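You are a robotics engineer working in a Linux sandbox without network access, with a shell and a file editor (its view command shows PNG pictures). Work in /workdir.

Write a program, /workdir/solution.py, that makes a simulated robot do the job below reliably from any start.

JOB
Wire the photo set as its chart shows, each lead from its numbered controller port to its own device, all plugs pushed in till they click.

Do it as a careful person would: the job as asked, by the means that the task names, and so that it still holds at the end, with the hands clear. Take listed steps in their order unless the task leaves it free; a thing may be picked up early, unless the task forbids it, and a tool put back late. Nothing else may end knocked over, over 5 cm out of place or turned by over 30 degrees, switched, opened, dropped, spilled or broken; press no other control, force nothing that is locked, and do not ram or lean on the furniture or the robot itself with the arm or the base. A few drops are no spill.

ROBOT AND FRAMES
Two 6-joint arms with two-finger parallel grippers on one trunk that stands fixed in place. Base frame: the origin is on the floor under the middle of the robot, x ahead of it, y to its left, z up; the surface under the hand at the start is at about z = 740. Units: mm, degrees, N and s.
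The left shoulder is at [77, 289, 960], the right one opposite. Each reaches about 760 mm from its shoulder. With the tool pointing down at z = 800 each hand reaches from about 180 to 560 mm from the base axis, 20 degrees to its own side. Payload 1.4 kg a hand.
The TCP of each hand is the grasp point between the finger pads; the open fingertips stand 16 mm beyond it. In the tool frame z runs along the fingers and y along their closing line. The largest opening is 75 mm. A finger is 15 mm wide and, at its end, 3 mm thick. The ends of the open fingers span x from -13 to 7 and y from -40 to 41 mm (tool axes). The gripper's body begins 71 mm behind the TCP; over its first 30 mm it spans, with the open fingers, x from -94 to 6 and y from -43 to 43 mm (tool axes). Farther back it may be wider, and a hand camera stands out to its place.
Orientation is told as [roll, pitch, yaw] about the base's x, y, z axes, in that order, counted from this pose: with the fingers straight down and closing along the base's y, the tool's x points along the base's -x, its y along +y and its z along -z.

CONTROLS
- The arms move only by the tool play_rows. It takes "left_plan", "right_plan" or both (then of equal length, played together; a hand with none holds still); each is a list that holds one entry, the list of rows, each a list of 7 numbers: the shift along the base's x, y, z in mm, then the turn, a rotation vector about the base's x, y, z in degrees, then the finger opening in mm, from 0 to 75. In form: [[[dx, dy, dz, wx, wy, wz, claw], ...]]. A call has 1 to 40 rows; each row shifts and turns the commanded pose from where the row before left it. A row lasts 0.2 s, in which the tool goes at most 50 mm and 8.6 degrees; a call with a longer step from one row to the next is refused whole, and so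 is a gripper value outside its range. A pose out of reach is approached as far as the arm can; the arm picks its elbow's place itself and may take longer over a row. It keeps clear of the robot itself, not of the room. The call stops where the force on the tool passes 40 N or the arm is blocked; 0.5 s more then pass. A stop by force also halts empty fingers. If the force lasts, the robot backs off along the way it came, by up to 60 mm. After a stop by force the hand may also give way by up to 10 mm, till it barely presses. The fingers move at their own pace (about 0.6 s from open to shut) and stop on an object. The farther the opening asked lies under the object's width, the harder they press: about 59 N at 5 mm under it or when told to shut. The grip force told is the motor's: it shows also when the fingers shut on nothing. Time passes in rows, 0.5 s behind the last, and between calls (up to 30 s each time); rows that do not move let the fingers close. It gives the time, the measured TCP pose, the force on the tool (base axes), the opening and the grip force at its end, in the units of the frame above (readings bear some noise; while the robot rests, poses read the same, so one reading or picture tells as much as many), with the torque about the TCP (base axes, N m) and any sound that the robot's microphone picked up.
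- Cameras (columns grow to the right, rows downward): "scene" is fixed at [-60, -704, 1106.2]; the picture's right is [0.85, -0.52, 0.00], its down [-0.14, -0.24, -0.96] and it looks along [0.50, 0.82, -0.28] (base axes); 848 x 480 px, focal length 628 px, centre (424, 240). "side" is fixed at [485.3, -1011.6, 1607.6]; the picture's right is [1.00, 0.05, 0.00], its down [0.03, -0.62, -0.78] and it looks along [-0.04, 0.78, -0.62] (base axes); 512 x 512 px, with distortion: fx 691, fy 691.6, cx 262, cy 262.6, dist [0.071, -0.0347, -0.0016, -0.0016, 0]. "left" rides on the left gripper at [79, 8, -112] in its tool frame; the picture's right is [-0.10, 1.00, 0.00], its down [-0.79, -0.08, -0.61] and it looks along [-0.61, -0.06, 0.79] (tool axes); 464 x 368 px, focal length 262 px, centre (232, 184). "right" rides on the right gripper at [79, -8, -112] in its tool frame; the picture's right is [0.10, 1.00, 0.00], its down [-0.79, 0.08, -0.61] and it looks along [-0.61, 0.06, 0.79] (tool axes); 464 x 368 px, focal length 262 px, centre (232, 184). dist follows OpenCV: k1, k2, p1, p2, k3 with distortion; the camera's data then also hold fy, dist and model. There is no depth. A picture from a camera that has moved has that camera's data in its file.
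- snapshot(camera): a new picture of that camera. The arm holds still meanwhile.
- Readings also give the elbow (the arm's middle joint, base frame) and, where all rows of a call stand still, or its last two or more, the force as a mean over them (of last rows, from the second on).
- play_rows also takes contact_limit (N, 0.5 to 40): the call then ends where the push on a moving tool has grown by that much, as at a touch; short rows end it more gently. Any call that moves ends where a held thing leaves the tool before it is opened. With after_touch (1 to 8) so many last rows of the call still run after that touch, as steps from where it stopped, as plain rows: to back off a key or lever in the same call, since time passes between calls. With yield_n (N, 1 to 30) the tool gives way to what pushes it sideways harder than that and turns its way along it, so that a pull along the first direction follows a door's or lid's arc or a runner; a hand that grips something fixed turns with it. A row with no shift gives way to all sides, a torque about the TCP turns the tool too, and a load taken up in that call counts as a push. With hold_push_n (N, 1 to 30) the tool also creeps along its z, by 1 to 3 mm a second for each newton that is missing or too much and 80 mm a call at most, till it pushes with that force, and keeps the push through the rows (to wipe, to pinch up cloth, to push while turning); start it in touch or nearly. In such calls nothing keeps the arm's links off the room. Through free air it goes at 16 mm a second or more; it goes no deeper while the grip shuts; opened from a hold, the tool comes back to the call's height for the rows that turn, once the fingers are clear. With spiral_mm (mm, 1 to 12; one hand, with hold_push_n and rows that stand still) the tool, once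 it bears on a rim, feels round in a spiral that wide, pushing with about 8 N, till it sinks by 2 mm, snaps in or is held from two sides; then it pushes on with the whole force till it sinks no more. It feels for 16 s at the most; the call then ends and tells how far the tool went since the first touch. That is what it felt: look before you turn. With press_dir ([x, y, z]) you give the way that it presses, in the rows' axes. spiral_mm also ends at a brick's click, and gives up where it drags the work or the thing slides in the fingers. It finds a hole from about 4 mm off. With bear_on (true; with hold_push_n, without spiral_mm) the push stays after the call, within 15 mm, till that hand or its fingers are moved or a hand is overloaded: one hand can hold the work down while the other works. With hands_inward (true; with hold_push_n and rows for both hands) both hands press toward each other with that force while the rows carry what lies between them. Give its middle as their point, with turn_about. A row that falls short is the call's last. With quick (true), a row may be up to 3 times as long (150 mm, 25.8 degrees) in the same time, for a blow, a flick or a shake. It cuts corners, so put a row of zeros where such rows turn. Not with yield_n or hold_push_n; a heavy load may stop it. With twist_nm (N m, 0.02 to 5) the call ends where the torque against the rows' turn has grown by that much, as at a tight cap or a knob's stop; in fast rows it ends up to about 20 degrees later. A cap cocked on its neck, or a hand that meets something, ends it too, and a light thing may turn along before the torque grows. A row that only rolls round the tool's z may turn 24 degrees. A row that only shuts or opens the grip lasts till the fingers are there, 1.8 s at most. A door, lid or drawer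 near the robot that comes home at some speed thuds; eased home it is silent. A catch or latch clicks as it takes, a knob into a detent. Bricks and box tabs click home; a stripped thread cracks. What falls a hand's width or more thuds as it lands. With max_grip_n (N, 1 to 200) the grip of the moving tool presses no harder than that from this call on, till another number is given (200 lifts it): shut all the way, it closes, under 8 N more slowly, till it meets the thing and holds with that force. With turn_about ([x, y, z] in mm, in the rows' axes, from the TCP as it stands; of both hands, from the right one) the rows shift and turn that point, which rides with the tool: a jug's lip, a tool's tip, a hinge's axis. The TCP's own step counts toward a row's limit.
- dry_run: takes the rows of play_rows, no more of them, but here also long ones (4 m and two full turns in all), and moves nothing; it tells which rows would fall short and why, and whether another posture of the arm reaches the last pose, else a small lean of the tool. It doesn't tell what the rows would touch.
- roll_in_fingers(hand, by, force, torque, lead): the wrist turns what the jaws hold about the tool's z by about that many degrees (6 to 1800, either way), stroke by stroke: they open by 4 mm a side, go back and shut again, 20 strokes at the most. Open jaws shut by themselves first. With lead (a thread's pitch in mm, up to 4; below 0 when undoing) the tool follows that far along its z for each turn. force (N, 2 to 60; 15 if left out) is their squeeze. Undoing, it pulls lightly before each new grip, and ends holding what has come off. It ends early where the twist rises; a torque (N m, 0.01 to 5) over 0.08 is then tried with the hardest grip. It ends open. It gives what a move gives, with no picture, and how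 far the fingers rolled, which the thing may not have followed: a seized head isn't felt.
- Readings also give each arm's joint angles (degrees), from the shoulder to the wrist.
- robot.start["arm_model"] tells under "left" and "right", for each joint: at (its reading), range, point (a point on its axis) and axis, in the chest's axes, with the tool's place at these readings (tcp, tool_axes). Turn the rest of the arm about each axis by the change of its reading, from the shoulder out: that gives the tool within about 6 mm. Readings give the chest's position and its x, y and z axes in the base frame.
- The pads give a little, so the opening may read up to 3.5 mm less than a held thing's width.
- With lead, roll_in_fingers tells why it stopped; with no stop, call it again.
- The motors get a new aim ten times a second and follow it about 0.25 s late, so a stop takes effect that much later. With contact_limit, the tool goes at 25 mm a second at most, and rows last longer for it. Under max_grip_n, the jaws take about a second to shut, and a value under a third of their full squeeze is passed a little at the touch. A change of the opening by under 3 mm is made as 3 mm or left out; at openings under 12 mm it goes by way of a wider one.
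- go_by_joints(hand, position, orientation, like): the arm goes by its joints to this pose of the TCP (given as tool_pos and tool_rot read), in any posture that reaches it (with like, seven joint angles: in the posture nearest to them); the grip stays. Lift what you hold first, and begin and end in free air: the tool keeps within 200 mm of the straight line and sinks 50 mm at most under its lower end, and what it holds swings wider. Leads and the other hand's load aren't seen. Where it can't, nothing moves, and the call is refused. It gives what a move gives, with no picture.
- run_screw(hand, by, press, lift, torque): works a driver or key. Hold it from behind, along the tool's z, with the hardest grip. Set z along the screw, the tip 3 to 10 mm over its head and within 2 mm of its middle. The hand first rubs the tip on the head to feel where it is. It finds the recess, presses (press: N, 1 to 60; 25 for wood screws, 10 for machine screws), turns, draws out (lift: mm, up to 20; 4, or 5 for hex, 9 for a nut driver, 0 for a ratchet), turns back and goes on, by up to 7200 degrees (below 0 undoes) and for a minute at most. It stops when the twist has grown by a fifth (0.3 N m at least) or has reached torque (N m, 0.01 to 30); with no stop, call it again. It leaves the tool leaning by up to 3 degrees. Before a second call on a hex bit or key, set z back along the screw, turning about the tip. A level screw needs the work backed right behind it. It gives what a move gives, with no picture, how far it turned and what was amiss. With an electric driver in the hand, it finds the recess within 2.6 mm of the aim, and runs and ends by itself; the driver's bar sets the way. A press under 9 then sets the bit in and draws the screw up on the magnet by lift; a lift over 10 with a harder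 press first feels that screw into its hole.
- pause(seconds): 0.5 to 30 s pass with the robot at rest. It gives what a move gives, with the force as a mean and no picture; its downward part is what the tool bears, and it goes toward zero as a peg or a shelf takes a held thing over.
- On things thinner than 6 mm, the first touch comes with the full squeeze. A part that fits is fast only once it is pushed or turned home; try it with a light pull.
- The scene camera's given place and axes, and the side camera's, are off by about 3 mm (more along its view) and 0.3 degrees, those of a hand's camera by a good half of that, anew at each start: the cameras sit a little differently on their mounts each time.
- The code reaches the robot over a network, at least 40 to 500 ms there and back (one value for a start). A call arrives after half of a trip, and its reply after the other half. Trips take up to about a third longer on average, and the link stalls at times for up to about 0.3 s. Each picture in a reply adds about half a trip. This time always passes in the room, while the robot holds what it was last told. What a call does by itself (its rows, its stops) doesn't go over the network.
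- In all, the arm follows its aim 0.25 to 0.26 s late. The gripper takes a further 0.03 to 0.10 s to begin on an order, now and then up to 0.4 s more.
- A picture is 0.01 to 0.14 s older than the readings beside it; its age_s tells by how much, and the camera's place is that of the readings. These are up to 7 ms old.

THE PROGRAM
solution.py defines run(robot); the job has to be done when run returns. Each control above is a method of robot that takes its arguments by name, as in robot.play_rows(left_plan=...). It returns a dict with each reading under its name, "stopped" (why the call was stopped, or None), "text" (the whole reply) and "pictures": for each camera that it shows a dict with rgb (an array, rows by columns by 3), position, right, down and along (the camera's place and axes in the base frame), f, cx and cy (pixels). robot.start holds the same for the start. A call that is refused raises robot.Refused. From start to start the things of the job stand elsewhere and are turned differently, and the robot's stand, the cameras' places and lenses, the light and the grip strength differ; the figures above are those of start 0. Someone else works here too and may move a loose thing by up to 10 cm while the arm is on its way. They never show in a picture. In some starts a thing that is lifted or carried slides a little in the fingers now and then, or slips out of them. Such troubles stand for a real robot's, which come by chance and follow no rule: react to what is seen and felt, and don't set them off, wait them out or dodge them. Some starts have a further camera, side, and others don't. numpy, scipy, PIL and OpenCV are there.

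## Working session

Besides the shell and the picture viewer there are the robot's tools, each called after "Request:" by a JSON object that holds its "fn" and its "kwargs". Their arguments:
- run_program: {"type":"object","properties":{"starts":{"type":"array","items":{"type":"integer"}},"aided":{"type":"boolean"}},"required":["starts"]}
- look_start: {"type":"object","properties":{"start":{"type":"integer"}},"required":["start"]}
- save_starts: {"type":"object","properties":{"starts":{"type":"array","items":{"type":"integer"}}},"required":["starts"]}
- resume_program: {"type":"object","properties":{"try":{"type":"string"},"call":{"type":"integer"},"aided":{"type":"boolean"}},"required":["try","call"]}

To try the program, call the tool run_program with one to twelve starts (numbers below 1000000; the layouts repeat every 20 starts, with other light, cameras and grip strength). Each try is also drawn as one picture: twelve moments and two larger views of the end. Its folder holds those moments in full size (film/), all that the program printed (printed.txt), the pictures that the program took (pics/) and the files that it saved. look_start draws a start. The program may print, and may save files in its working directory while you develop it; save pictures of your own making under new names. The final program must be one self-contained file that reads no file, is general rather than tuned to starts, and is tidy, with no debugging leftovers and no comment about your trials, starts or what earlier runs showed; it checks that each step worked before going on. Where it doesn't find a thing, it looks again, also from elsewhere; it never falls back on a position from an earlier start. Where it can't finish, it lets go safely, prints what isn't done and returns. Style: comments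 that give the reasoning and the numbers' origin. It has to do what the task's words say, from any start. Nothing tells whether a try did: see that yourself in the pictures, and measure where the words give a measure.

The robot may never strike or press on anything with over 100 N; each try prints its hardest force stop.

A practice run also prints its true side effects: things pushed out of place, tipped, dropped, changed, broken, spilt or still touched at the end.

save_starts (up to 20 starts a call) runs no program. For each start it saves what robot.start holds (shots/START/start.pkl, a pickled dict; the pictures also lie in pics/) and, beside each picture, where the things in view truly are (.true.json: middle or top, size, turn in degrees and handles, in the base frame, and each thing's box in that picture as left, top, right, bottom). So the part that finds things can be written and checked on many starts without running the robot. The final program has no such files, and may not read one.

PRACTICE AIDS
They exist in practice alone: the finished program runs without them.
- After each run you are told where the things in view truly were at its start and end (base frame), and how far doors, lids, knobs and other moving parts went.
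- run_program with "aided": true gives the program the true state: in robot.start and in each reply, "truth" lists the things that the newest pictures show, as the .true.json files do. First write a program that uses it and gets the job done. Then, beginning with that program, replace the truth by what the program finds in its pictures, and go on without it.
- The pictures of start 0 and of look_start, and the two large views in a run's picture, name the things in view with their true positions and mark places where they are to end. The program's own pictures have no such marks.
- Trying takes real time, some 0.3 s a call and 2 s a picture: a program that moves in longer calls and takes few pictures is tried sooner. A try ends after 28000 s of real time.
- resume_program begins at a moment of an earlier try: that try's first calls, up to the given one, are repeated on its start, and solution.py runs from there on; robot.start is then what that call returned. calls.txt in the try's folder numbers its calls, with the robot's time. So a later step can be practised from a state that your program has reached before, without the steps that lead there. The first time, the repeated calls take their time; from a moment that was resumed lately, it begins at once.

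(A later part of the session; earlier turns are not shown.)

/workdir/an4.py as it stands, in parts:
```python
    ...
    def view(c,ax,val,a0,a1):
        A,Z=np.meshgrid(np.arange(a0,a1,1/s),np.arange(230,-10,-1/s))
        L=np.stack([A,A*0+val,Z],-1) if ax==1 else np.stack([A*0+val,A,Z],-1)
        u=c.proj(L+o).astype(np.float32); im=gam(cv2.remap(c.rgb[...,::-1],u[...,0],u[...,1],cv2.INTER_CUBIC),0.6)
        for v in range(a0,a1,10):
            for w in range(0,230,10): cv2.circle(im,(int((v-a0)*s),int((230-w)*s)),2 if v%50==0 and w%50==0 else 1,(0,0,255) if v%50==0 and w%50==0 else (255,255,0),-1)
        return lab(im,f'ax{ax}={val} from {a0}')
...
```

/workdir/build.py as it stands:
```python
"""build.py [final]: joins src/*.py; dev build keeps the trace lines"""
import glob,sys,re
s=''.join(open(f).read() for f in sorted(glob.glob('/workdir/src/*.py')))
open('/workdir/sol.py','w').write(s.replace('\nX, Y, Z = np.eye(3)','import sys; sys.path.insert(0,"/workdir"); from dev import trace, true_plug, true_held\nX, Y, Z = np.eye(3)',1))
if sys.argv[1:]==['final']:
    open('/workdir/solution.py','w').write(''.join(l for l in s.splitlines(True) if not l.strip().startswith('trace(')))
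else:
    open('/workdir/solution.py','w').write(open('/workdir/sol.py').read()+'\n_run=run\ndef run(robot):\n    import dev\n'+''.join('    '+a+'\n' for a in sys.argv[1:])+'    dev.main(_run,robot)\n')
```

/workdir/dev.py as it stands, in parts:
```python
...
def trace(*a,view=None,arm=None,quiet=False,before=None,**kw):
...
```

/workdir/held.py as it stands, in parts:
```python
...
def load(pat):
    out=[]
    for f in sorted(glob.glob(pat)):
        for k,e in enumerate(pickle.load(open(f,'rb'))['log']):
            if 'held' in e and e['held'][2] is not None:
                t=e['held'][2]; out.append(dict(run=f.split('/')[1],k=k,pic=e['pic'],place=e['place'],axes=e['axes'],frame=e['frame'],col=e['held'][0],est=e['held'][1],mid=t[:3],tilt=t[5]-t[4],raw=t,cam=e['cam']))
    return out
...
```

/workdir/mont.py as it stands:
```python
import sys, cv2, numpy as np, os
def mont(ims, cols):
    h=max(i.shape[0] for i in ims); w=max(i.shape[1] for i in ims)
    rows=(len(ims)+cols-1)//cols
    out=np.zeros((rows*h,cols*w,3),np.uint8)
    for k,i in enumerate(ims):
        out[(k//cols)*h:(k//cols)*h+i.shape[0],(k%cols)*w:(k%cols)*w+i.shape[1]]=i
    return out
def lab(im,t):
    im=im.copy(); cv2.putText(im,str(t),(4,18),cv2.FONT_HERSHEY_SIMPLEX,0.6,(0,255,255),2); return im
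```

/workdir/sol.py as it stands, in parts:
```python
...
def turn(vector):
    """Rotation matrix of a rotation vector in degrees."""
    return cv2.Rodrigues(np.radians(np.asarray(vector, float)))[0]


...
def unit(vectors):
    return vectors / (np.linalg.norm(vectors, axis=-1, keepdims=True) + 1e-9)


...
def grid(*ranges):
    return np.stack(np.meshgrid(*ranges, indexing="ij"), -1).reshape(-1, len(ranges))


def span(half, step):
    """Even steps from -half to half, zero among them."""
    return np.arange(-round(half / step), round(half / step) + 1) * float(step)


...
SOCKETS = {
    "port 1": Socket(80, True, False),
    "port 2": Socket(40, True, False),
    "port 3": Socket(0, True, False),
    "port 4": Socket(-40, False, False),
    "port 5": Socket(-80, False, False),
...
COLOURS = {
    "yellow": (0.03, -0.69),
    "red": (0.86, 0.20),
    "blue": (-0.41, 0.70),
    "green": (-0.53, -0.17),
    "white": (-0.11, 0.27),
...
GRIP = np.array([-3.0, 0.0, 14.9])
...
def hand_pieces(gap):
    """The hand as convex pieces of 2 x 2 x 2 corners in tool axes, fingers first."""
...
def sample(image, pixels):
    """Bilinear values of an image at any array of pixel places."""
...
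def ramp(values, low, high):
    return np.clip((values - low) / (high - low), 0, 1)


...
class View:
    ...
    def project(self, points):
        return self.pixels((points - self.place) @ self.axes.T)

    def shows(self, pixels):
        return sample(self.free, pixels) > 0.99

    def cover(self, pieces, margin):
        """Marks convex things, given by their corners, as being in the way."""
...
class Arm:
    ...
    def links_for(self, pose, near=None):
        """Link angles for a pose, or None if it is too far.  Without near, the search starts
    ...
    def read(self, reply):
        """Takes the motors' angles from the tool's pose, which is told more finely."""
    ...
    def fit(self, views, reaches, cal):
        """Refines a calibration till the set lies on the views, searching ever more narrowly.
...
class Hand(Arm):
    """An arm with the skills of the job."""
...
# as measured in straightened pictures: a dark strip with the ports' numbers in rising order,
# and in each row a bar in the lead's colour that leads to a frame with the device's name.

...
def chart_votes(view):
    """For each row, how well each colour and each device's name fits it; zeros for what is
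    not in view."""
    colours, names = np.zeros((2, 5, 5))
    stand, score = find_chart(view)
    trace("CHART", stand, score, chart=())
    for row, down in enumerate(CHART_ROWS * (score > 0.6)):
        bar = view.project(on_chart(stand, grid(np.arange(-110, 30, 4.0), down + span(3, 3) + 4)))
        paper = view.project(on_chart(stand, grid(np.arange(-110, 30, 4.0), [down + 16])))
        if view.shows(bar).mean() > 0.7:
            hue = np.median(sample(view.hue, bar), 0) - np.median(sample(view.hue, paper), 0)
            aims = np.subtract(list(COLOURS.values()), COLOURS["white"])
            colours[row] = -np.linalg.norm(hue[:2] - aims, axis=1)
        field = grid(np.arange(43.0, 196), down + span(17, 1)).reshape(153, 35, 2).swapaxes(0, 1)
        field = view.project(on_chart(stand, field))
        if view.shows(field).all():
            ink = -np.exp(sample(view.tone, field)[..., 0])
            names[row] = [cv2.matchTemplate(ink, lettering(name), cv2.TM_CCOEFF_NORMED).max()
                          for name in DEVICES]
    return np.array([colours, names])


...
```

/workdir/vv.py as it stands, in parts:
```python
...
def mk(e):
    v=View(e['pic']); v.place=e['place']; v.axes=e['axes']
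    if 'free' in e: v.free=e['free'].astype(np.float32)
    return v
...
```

View /workdir/view/a.png

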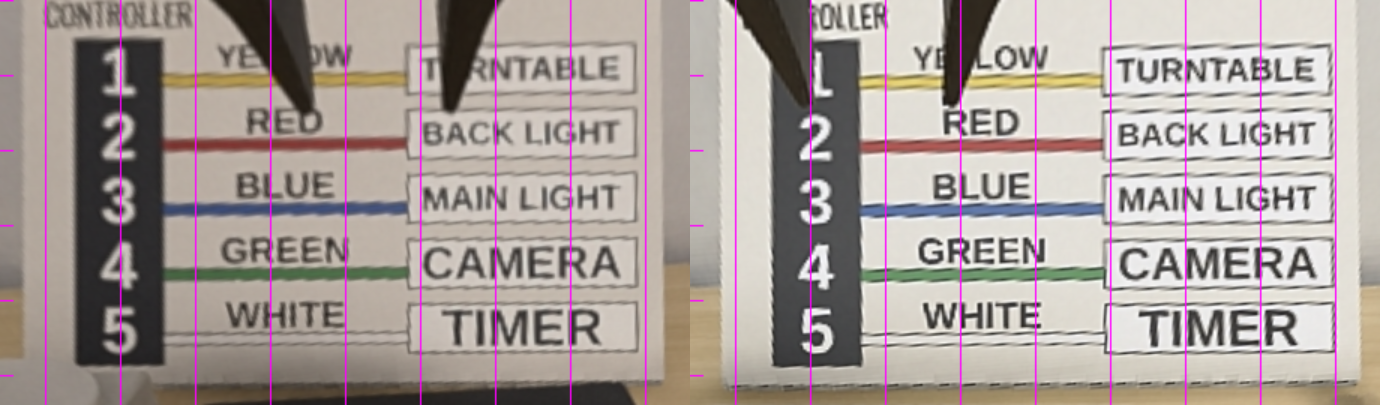

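```bash
cd /workdir; cat > src/5_chart.py <<'E'
# --------------------------------------------------------------------------- the chart
# It leans on a stand behind the controller.  Places on it are (down, right) from its middle,
# as measured in straightened pictures: a dark strip with the ports' numbers in rising order,
# and in each row a bar in the lead's colour that leads to a frame with the device's name.

CHART_SLOPE, CHART_HEIGHT = 60.0, 133.0
CHART_ROWS = -54 + 43.1 * np.arange(5)
BAR_BELOW_ROW, NAME_MIDDLE = 7.5, 119.0
PORTS = [name for name in SOCKETS if name.startswith("port")]
DEVICES = [name for name in SOCKETS if name not in PORTS]


def on_chart(view, stand, downs, rights):
    """The pixel places of a mesh on a chart that stands at (x, y, z, yaw)."""
    axes = turn(stand[3] * Z) @ turn(-CHART_SLOPE * Y)
    mesh = grid(downs, rights).reshape(len(downs), len(rights), 2)
    return view.project(stand[:3] - mesh @ axes.T[:2])


def ink(view, pixels, step):
    """From 0 to 1: how much darker each place is than the paper within 40 mm of it."""
    light, size = sample(view.tone, pixels)[..., 0], int(80 / step) | 1
    paper = cv2.morphologyEx(cv2.blur(light, (3, 3)), cv2.MORPH_CLOSE, np.ones((size, size)))
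    return np.where(view.shows(pixels), ramp(paper - light, 0, 0.5), np.float32(0.25))


def find_chart(view):
    """Where the chart stands, and its likeness (up to 1) to the print that all rows share."""
    downs, rights = np.arange(-84, 146, 2.0), np.arange(-196, 204, 2.0)
    down, right = np.meshgrid(downs, rights, indexing="ij")
    in_row = (down - CHART_ROWS[0] + 21.5) % 43.1 - 21.5
    inside = (np.abs(down - CHART_ROWS[2]) < 108).astype(np.float32)
    pattern = inside * np.select(
        [np.abs(right + 148) < 29,                                            # strip
         (np.abs(right + 38) < 80) & (np.abs(in_row - BAR_BELOW_ROW) < 4),    # bars
         (np.abs(right + 38) < 35) & (np.abs(in_row + 8) < 8),                # their words
         (np.abs(right - NAME_MIDDLE) < 66) & (np.abs(in_row) < 9)],          # names
        np.float32([0.9, 0.7, 0.45, 0.55]))

    def match(stand, reach):
        """The best shift of the pattern in the plane of a stand."""
        pixels = on_chart(view, stand, *[np.arange(line[0] - more, line[-1] + more + 1, 2)
                                         for line, more in zip((downs, rights), reach)])
        scores = cv2.matchTemplate(ink(view, pixels, 2), pattern, cv2.TM_CCOEFF_NORMED)
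        shift = 2 * np.array(np.unravel_index(scores.argmax(), scores.shape)) - reach
        axes = turn(stand[3] * Z) @ turn(-CHART_SLOPE * Y)
        return stand - np.r_[shift @ axes.T[:2], 0], scores.max()

    stands = grid(np.arange(200, 380, 20.0), [0.0], [CHART_HEIGHT], span(12, 4))
    stand = max((match(stand, (24, 160)) for stand in stands), key=lambda fit: fit[1])[0]
    stands = stand + grid(span(16, 8), [0.0], [0.0], span(4, 1))
    return max((match(stand, (16, 16)) for stand in stands), key=lambda fit: fit[1])


def lettering(name):
    """A name as the chart prints it, 1 px to the mm: 132 mm wide or 24 mm high at most."""
    canvas, x = np.zeros((160, 1000), np.uint8), 20
    for word in name.upper().split():
        cv2.putText(canvas, word, (x, 120), cv2.FONT_HERSHEY_SIMPLEX, 4, 255, 11)
        x = np.flatnonzero(canvas.any(0))[-1] + 30
    left, top, width, height = cv2.boundingRect(canvas)
    size = np.int32(np.array([width, height]) * min(132 / width, 24 / height))
    word = cv2.resize(canvas[top:top + height, left:left + width].astype(np.float32), size,
                      interpolation=cv2.INTER_AREA)
    spare = np.subtract((26, 136), word.shape)
    return cv2.GaussianBlur(np.pad(word, np.c_[spare // 2, spare - spare // 2]), (0, 0), 1.5)


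def chart_votes(view):
    """For each row, how well each colour and each device's name fits it; zeros for what is
    not in view."""
    votes = np.zeros((2, 5, 5))
    stand, score = find_chart(view)
    trace("CHART", stand, score, chart=())
    for row, down in enumerate(CHART_ROWS if score > 0.5 else []):
        bar, paper = (on_chart(view, stand, down + below + span(1.5, 1.5), span(70, 4) - 38)
                      for below in (BAR_BELOW_ROW, 19))
        if view.shows(bar).mean() > 0.7:
            hue = np.median(sample(view.hue, bar) - sample(view.hue, paper), (0, 1))[:2]
            votes[0, row] = 1 - np.linalg.norm(
                hue - np.subtract(list(COLOURS.values()), COLOURS["white"]), axis=1)
        field = on_chart(view, stand, down + span(17, 1), NAME_MIDDLE + span(74, 1))
        if view.shows(field).all():
            dark = -np.exp(sample(view.tone, field)[..., 0])
            votes[1, row] = [cv2.matchTemplate(dark, lettering(name), cv2.TM_CCOEFF_NORMED).max()
                             for name in DEVICES]
    return votes


E
cat > ch3.py <<'E'
from vv import *
import time
np.set_printoptions(precision=2)
CH=pickle.load(open('charts.pkl','rb')); ims=[]
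for r,e in CH:
    v=mk(e); g=e['gap']; p,R=e['frame']; v.cover([p-R@GRIP+piece@R.T for piece in hand_pieces(g)[:-3]],4); t0=time.time()
    c,n=chart_votes(v); d=lambda m:np.round(np.diag(m)-(m-9*np.eye(5)).max(1),2)
    n=n[:,[1,0,4,3,2]]
    print('   ',r,d(c),d(n),np.diag(n),round(time.time()-t0,1))
E
python build.py; python ch3.py
```

```text
 CHART [283.07  43.89 133.    -4.  ] 0.72
    014_start0 [0.11 0.33 0.48 0.46 0.47] [ 0.32  0.28  0.2  -0.02  0.  ] [0.83 0.87 0.83 0.3  0.  ] 0.5
 CHART [275.93  41.83 134.73  -4.  ] 0.7
    014_start0 [0.   0.17 0.31 0.3  0.47] [ 0.    0.    0.2  -0.04  0.16] [0.   0.   0.85 0.35 0.49] 0.5
 CHART [253.88  69.76 134.73  -4.  ] 0.72
    014_start1 [0.16 0.38 0.48 0.46 0.  ] [0.33 0.32 0.2  0.01 0.  ] [0.86 0.85 0.86 0.36 0.  ] 0.5
 CHART [254.88  69.69 136.46  -4.  ] 0.69
    014_start1 [0.   0.2  0.34 0.33 0.46] [ 0.    0.    0.2  -0.03  0.16] [0.   0.   0.84 0.37 0.48] 0.5
 CHART [242.03   8.   136.46  -1.  ] 0.7
    014_start13 [0.16 0.43 0.5  0.45 0.  ] [0.37 0.33 0.2  0.   0.  ] [0.85 0.87 0.83 0.   0.  ] 0.5
 CHART [243.    8.  138.2  -1. ] 0.67
    014_start13 [0.   0.2  0.38 0.31 0.45] [ 0.    0.    0.18 -0.03  0.14] [0.   0.   0.84 0.32 0.45] 0.6
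 CHART [297.27 -75.83 133.     3.  ] 0.69
    014_start3 [0.05 0.21 0.31 0.28 0.  ] [ 0.36  0.26  0.19 -0.06  0.  ] [0.85 0.86 0.83 0.29 0.  ] 0.6
 CHART [300. -76. 133.   3.] 0.63
    014_start3 [-0.02  0.12  0.23  0.18  0.45] [ 0.34  0.27  0.16 -0.08  0.08] [0.81 0.83 0.8  0.27 0.41] 0.5
 CHART [264.14  43.82 134.73  -6.  ] 0.72
    014_start9 [0.17 0.45 0.48 0.47 0.47] [ 0.34  0.32  0.21 -0.    0.  ] [0.84 0.88 0.85 0.32 0.  ] 0.6
 CHART [265.13  43.75 136.46  -6.  ] 0.7
    014_start9 [0.   0.23 0.36 0.32 0.46] [ 0.    0.    0.21 -0.04  0.13] [0.   0.   0.84 0.33 0.47] 0.5
```

```bash
cd /workdir; python - <<'E'
import re
s=open('src/5_chart.py').read()
s=s.replace('''def lettering(name):
    """A name as the chart prints it, 1 px to the mm: 132 mm wide or 24 mm high at most."""''','''def lettering(name, size):
    """A name in capitals, stretched to a size, 1 px to the mm."""''')
s=s.replace('''    size = np.int32(np.array([width, height]) * min(132 / width, 24 / height))
''','')
s=s.replace('''            votes[0, row] = 1 - np.linalg.norm(
                hue - np.subtract(list(COLOURS.values()), COLOURS["white"]), axis=1)
''','''            # Print is paler than plastic, so only the kind of colour counts.
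            kinds = unit(np.subtract(list(COLOURS.values()), COLOURS["white"]))
            votes[0, row] = 1 - np.linalg.norm(hue / max(np.linalg.norm(hue), 0.2) - kinds, axis=1)
''')
s=s.replace('''[cv2.matchTemplate(dark, lettering(name), cv2.TM_CCOEFF_NORMED).max()
                             for name in DEVICES]''','''[max(cv2.matchTemplate(dark, lettering(name, size), cv2.TM_CCOEFF_NORMED).max()
                                 for size in NAME_SIZES) for name in DEVICES]''')
s=s.replace('''PORTS = [''','''NAME_SIZES = [(132, 16), (132, 21), (105, 24)]          # short names are printed larger
PORTS = [''',1)
open('src/5_chart.py','w').write(s)
E
python build.py; python ch3.py | grep -v CHART
```

```text
    014_start0 [0.87 0.94 0.92 0.86 0.74] [0.27 0.23 0.23 0.54 0.  ] [0.89 0.93 0.91 0.85 0.  ] 0.5
    014_start0 [0.   0.94 0.87 0.86 0.73] [0.   0.   0.22 0.5  0.48] [0.   0.   0.92 0.89 0.9 ] 0.5
    014_start1 [0.87 0.96 0.93 0.86 0.  ] [0.29 0.27 0.23 0.47 0.  ] [0.93 0.92 0.93 0.76 0.  ] 0.5
    014_start1 [0.   0.96 0.87 0.87 0.7 ] [0.   0.   0.23 0.5  0.48] [0.   0.   0.93 0.9  0.9 ] 0.5
    014_start13 [0.86 0.93 0.94 0.83 0.  ] [0.32 0.28 0.23 0.   0.  ] [0.92 0.93 0.9  0.   0.  ] 0.5
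    014_start13 [0.   0.92 0.89 0.86 0.64] [0.   0.   0.21 0.52 0.47] [0.   0.   0.92 0.87 0.88] 0.5
    014_start3 [0.88 0.94 0.94 0.86 0.  ] [0.32 0.21 0.22 0.56 0.  ] [0.91 0.92 0.91 0.9  0.  ] 0.5
    014_start3 [0.88 0.95 0.93 0.86 0.63] [0.29 0.21 0.2  0.54 0.43] [0.88 0.89 0.89 0.89 0.88] 0.6
    014_start9 [0.87 0.95 0.91 0.86 0.72] [0.3  0.27 0.23 0.48 0.  ] [0.91 0.94 0.92 0.79 0.  ] 0.6
    014_start9 [0.   0.95 0.86 0.87 0.66] [0.   0.   0.23 0.51 0.46] [0.   0.   0.92 0.88 0.88] 0.5
```

```bash
cd /workdir; grep -h "travel.*FAILED" runs/014_*/out.txt | sed 's/  */ /g' | cut -d' ' -f2- | awk '{k=$1$2$3$4$5$6$7$8; if(!(k in s)){s[k]=1; print}}' | cut -c1-130; grep -c REFUSED runs/014_*/out.txt; python - <<'E'
from vv import *
L=pickle.load(open('lays.pkl','rb'))
class F: pass
R=F(); R.start=L[0]['start']; h=Hand(R,'right',L[0]['o']); print(h.limits)
E
grep -h "travel" runs/014_*/out.txt | grep -v FAILED | sed 's/.*miss//; s/[][]//g' | awk '{d=sqrt($1*$1+$2*$2+$3*$3); n++; if(d>8)a++; if(d>15)b++} END{print n,a,b}'
```

```text
travel right [ -85. -249.2 30.8 -3.2 0. 52.6] 0 3.3 miss [ 62.2 1. 5.5 0.2 -18.9 2.9] FAILED
travel right [-145. 60.5 125. 40. 0. 0. ] 2 -inf miss [ 57.7 -356.3 -1.7 39.6 0.8 -0.4] FAILED
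travel right [-145. 24.7 125. 40. 0. 0. ] 2 -inf miss [ 30.7 -255.8 -0.8 40. 0.1 0.9] FAILED
travel right [-145. 24. 125. 40. 0. 0.] 2 -inf miss [ 29.8 -256.2 -2.6 39.8 0.4 0.6] FAILED
travel right [-145. 30.7 125. 40. 0. 0. ] 2 -inf miss [ 56.3 -307. -0.1 40.2 0.4 -0.2] FAILED
travel right [-145. 40.3 125. 40. 0. 0. ] 2 -inf miss [ 72.2 -284. -85.4 -43.8 -0.8 35.2] FAILED
travel right [-145. 40.1 125. 40. 0. 0. ] 2 -inf miss [ 74.3 -292.1 -86. -5.9 -0.3 34. ] FAILED
travel right [-145. 40.7 125. 40. 0. 0. ] 2 -inf miss [ 77. -293.3 -86.8 -2.4 -0.3 34.3] FAILED
travel right [-145. 40.5 125. 40. 0. 0. ] 2 -inf miss [ 78.5 -294.5 -89.1 -3.4 -0.2 34.2] FAILED
travel right [-145. -10. 125. 40. 0. 0.] 2 -inf miss [ 54.9 -358.5 -1.7 40.3 0.8 -0.1] FAILED
travel right [-175. 20. 125. 40. 0. 0.] 2 -inf miss [ 87.2 -386.6 -0.8 40.5 0.9 0.2] FAILED
travel right [-145. 40.4 125. 40. 0. 0. ] 2 -inf miss [ 108.5 -122.1 -71.2 -42. -1.4 50.4] FAILED
travel right [-145. 13.1 125. 40. 0. 0. ] 2 -inf miss [ -16.7 -128.4 -1.9 40.2 0.1 -0.7] FAILED
travel right [-145. -2.5 125. 40. 0. 0. ] 2 -inf miss [ 73.3 5.3 -85.7 62.3 -0.6 34.1] FAILED
travel right [-145. -31.9 125. 40. 0. 0. ] 2 -inf miss [ 29.3 -38.1 -1.1 40. -0. -0.2] FAILED
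travel right [-165. -70. 165. 40. 0. -5.] 2 -inf miss [ -59. -262.5 30.9 -39.5 0.5 8.5] FAILED
travel right [-145. 150.1 125. 40. 0. 0. ] 2 -inf miss [ 56.8 -209.8 -88.6 55.2 -0. 35.3] FAILED
runs/014_start0/out.txt:0
runs/014_start1/out.txt:0
runs/014_start13/out.txt:0
runs/014_start16/out.txt:0
runs/014_start3/out.txt:0
runs/014_start9/out.txt:0
[[-148.  -88.    2.  -88.    2. -118.]
 [ 173.  118.  175.   88.  178.  118.]]
1869 176 71
```

```bash
cd /workdir; grep -h "travel" runs/014_*/out.txt | grep -v FAILED | sed 's/[][]/ /g' | awk '{d=sqrt($13*$13+$14*$14+$15*$15); if(d>12){k=sprintf("%s %d %d %d %d %d %d",$3,$4/30,$5/60,$6/20,$7/20,$8/20,$9/10); c[k]++; if(c[k]==1) e[k]=$0}} END{for(k in c) print c[k], e[k]}' | sed 's/  */ /g' | sort -rn | head -22
```

```text
36 11/8 travel right -225. 10. 195. 0. 0. 3. 0 54.0 miss 23.2 27.6 1.9 0.1 6.6 5.2 
24 772/548 travel right -165. -70. 165. 40. 0. -5. 0 54.0 miss 33.5 30.5 -6.4 1.1 1. 9.9 
8 219/169 travel right -72.6 -240.5 40.8 -3.5 0. 42. 0 50.84 miss -11.6 -2.6 -10.5 -0.1 -0.5 -3.2 
5 1687/1090 travel right -115.9 70.8 40.8 69.7 0. 42. 0 54.0 miss -9.3 -6.3 -6.6 -0.3 1.3 -2.7 
3 763/541 travel right -46. -204.6 40.8 5.7 0. 42. 0 23.06 miss -8.8 -4.1 -7.8 -0.1 -0.5 -2.6 
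3 461/242 travel right -175. -20. 125. 40. 0. 0. 0 54.0 miss 9.8 15.4 0.9 0.1 0.5 4. 
3 458/239 travel right -145. -50. 125. 40. 0. 0. 0 54.0 miss 14.3 14.9 3.6 1.5 0.7 5.3 
2 879/628 travel right -91. -246.5 40.8 -30. 0. 42. 0 54.0 miss -10.1 -0.2 -7.5 0.3 -0.9 -1.9 
2 1670/1077 travel right -117.6 72. 30.8 69.3 0. 42.6 0 54.0 miss -8.3 -6.3 -9.5 -0.2 1.2 -1.6 
2 1335/844 travel right -250.5 -56.5 40.8 85.2 0. 35. 0 54.0 miss -6.8 -7.6 -6.7 0.4 1.1 -2.6 
1 975/691 travel right -60.1 -42. 53.7 0. 0. 36.1 0 33.1 miss -2.1 -22.2 -7.4 -1.2 -4.4 -1.2 
1 694/425 travel right -263.2 -155. 40.8 75. 0. 35. 0 54.0 miss -10.3 -10.6 -6.5 -0.2 1.6 -3. 
1 635/397 travel right -240. -141.6 40.8 88.7 0. 35. 0 54.0 miss -6.1 -9.8 -6. -0.7 1.4 -2.5 
1 597/370 travel right -85. -153.2 30.8 -2.5 0. 47.7 1 33.6 miss -16.4 -5.5 -12. -0. -1.4 -3.7 
1 569/350 travel right -235. -164.3 40.8 84.7 0. 35. 0 54.0 miss -7.9 -10.7 -6.1 -0.4 1.7 -2.8 
1 378/195 travel right -206.1 -145.6 40.8 62.2 0. 35. 0 54.0 miss -12.1 -4.3 -5. 0.4 1.6 -2.6 
1 332/251 travel right -72.6 -240.3 40.8 -4. 0. 35. 0 37.6 miss -10.2 -6.3 -5.6 -0. -1.5 -2.2 
1 2125/1445 travel left -211.4 -4.6 40.8 -75.8 0. 35. 0 54.0 miss -8.5 10.6 -7. 0.3 -1.1 -3.3 
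1 2080/1418 travel left -169.6 1.2 40.8 -82.2 0. 39. 0 54.0 miss -8. 12.7 -9.1 0.7 -1.7 -2.9 
1 1661/1068 travel right -121.6 71.2 40.8 70.5 0. 42. 0 54.0 miss -11.5 -8.9 -8. -0.2 1.2 -3.1 
1 1157/819 travel left -231.5 7.5 40.8 -83.8 0. 35. 0 54.0 miss -6.9 9. -4. 0.2 -1. -2.5 
1 1126/792 travel right -61.2 -256.7 49.6 0. -40. 41.9 0 34.19 miss 5.4 13.8 -2.3 1.1 2.8 0.8 
```

```bash
cd /workdir; python - <<'E'
from vv import *
L=pickle.load(open('lays.pkl','rb'))
class F: pass
for s in (3,9,13,0):
  R=F(); R.start=L[s]['start']; h=Hand(R,'right',L[s]['o'])
  for p in ([-225,10,195,0,0,3],[-165,-70,165,40,0,-5],[-145,-50,125,40,0,0],[-175,-20,125,40,0,0]): print(s,p,h.links_for(np.array(p,float)))
for r in ('014_start3','014_start0'):
  G=pickle.load(open(f'runs/{r}/log.pkl','rb'))['log']; J=np.array([e['read'][e['cam']+'_joint angles'] for e in G]); print(J.min(0),J.max(0))
E
grep -h "travel right \[-225.   10" runs/014_start{0,3,13}/out.txt | awk 'NR%9==1' | sed 's/  */ /g' | head -12
```

```text
3 [-225, 10, 195, 0, 0, 3] [52.8 54.4 32.4 92.  91.8 52.8]
3 [-165, -70, 165, 40, 0, -5] None
3 [-145, -50, 125, 40, 0, 0] [43.3 63.6 31.7 85.4 89.5  3.3]
3 [-175, -20, 125, 40, 0, 0] [48.1 64.  30.9 85.8 89.5  8.1]
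9 [-225, 10, 195, 0, 0, 3] [52.8 54.3 32.5 92.  91.8 52.8]
9 [-165, -70, 165, 40, 0, -5] None
9 [-145, -50, 125, 40, 0, 0] [43.3 63.6 31.7 85.4 89.5  3.3]
9 [-175, -20, 125, 40, 0, 0] [48.1 64.  30.9 85.8 89.5  8.1]
13 [-225, 10, 195, 0, 0, 3] [57.9 42.2 54.  82.7 91.9 57.8]
13 [-165, -70, 165, 40, 0, -5] [47.3 46.9 54.4 84.3 88.8  7.3]
13 [-145, -50, 125, 40, 0, 0] [47.5 49.  58.8 72.8 89.5  7.5]
13 [-175, -20, 125, 40, 0, 0] [52.6 50.1 56.7 73.8 89.4 12.6]
0 [-225, 10, 195, 0, 0, 3] [44.2 29.  75.5 74.  91.6 44.1]
0 [-165, -70, 165, 40, 0, -5] [33.3 39.  68.1 78.6 90.2 -6.7]
0 [-145, -50, 125, 40, 0, 0] [33.8 41.5 72.1 67.1 89.6 -6.2]
0 [-175, -20, 125, 40, 0, 0] [39.3 39.9 74.7 66.1 89.6 -0.7]
[ -32.2    1.4    0.    30.   -17.4   41.3 -113. ] [ 53.3  72.7   0.  145.6  87.5 139.5  63.3]
[-29.6   3.1   0.   38.6 -27.7  41.3 -98.4] [ 50.2  62.2   0.  141.4  83.5 131.9  50.3]
11/8 travel right [-225. 10. 195. 0. 0. 3.] 0 54.0 miss [1.4 0.7 1.6 0.5 0.2 0.5] 
372/280 travel right [-225. 10. 195. 0. 0. 3.] 0 33.21 miss [ 7.3 13.4 2.5 -0.2 3. 1.5] 
1572/1060 travel right [-225. 10. 195. 0. 0. 3.] 0 54.0 miss [ 8. 10.1 -3.3 1. 2.1 1.9] 
1759/1203 travel right [-225. 10. 195. 0. 0. 3.] 0 54.0 miss [10. 14.8 -1.5 0.4 3. 2.2] 
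```

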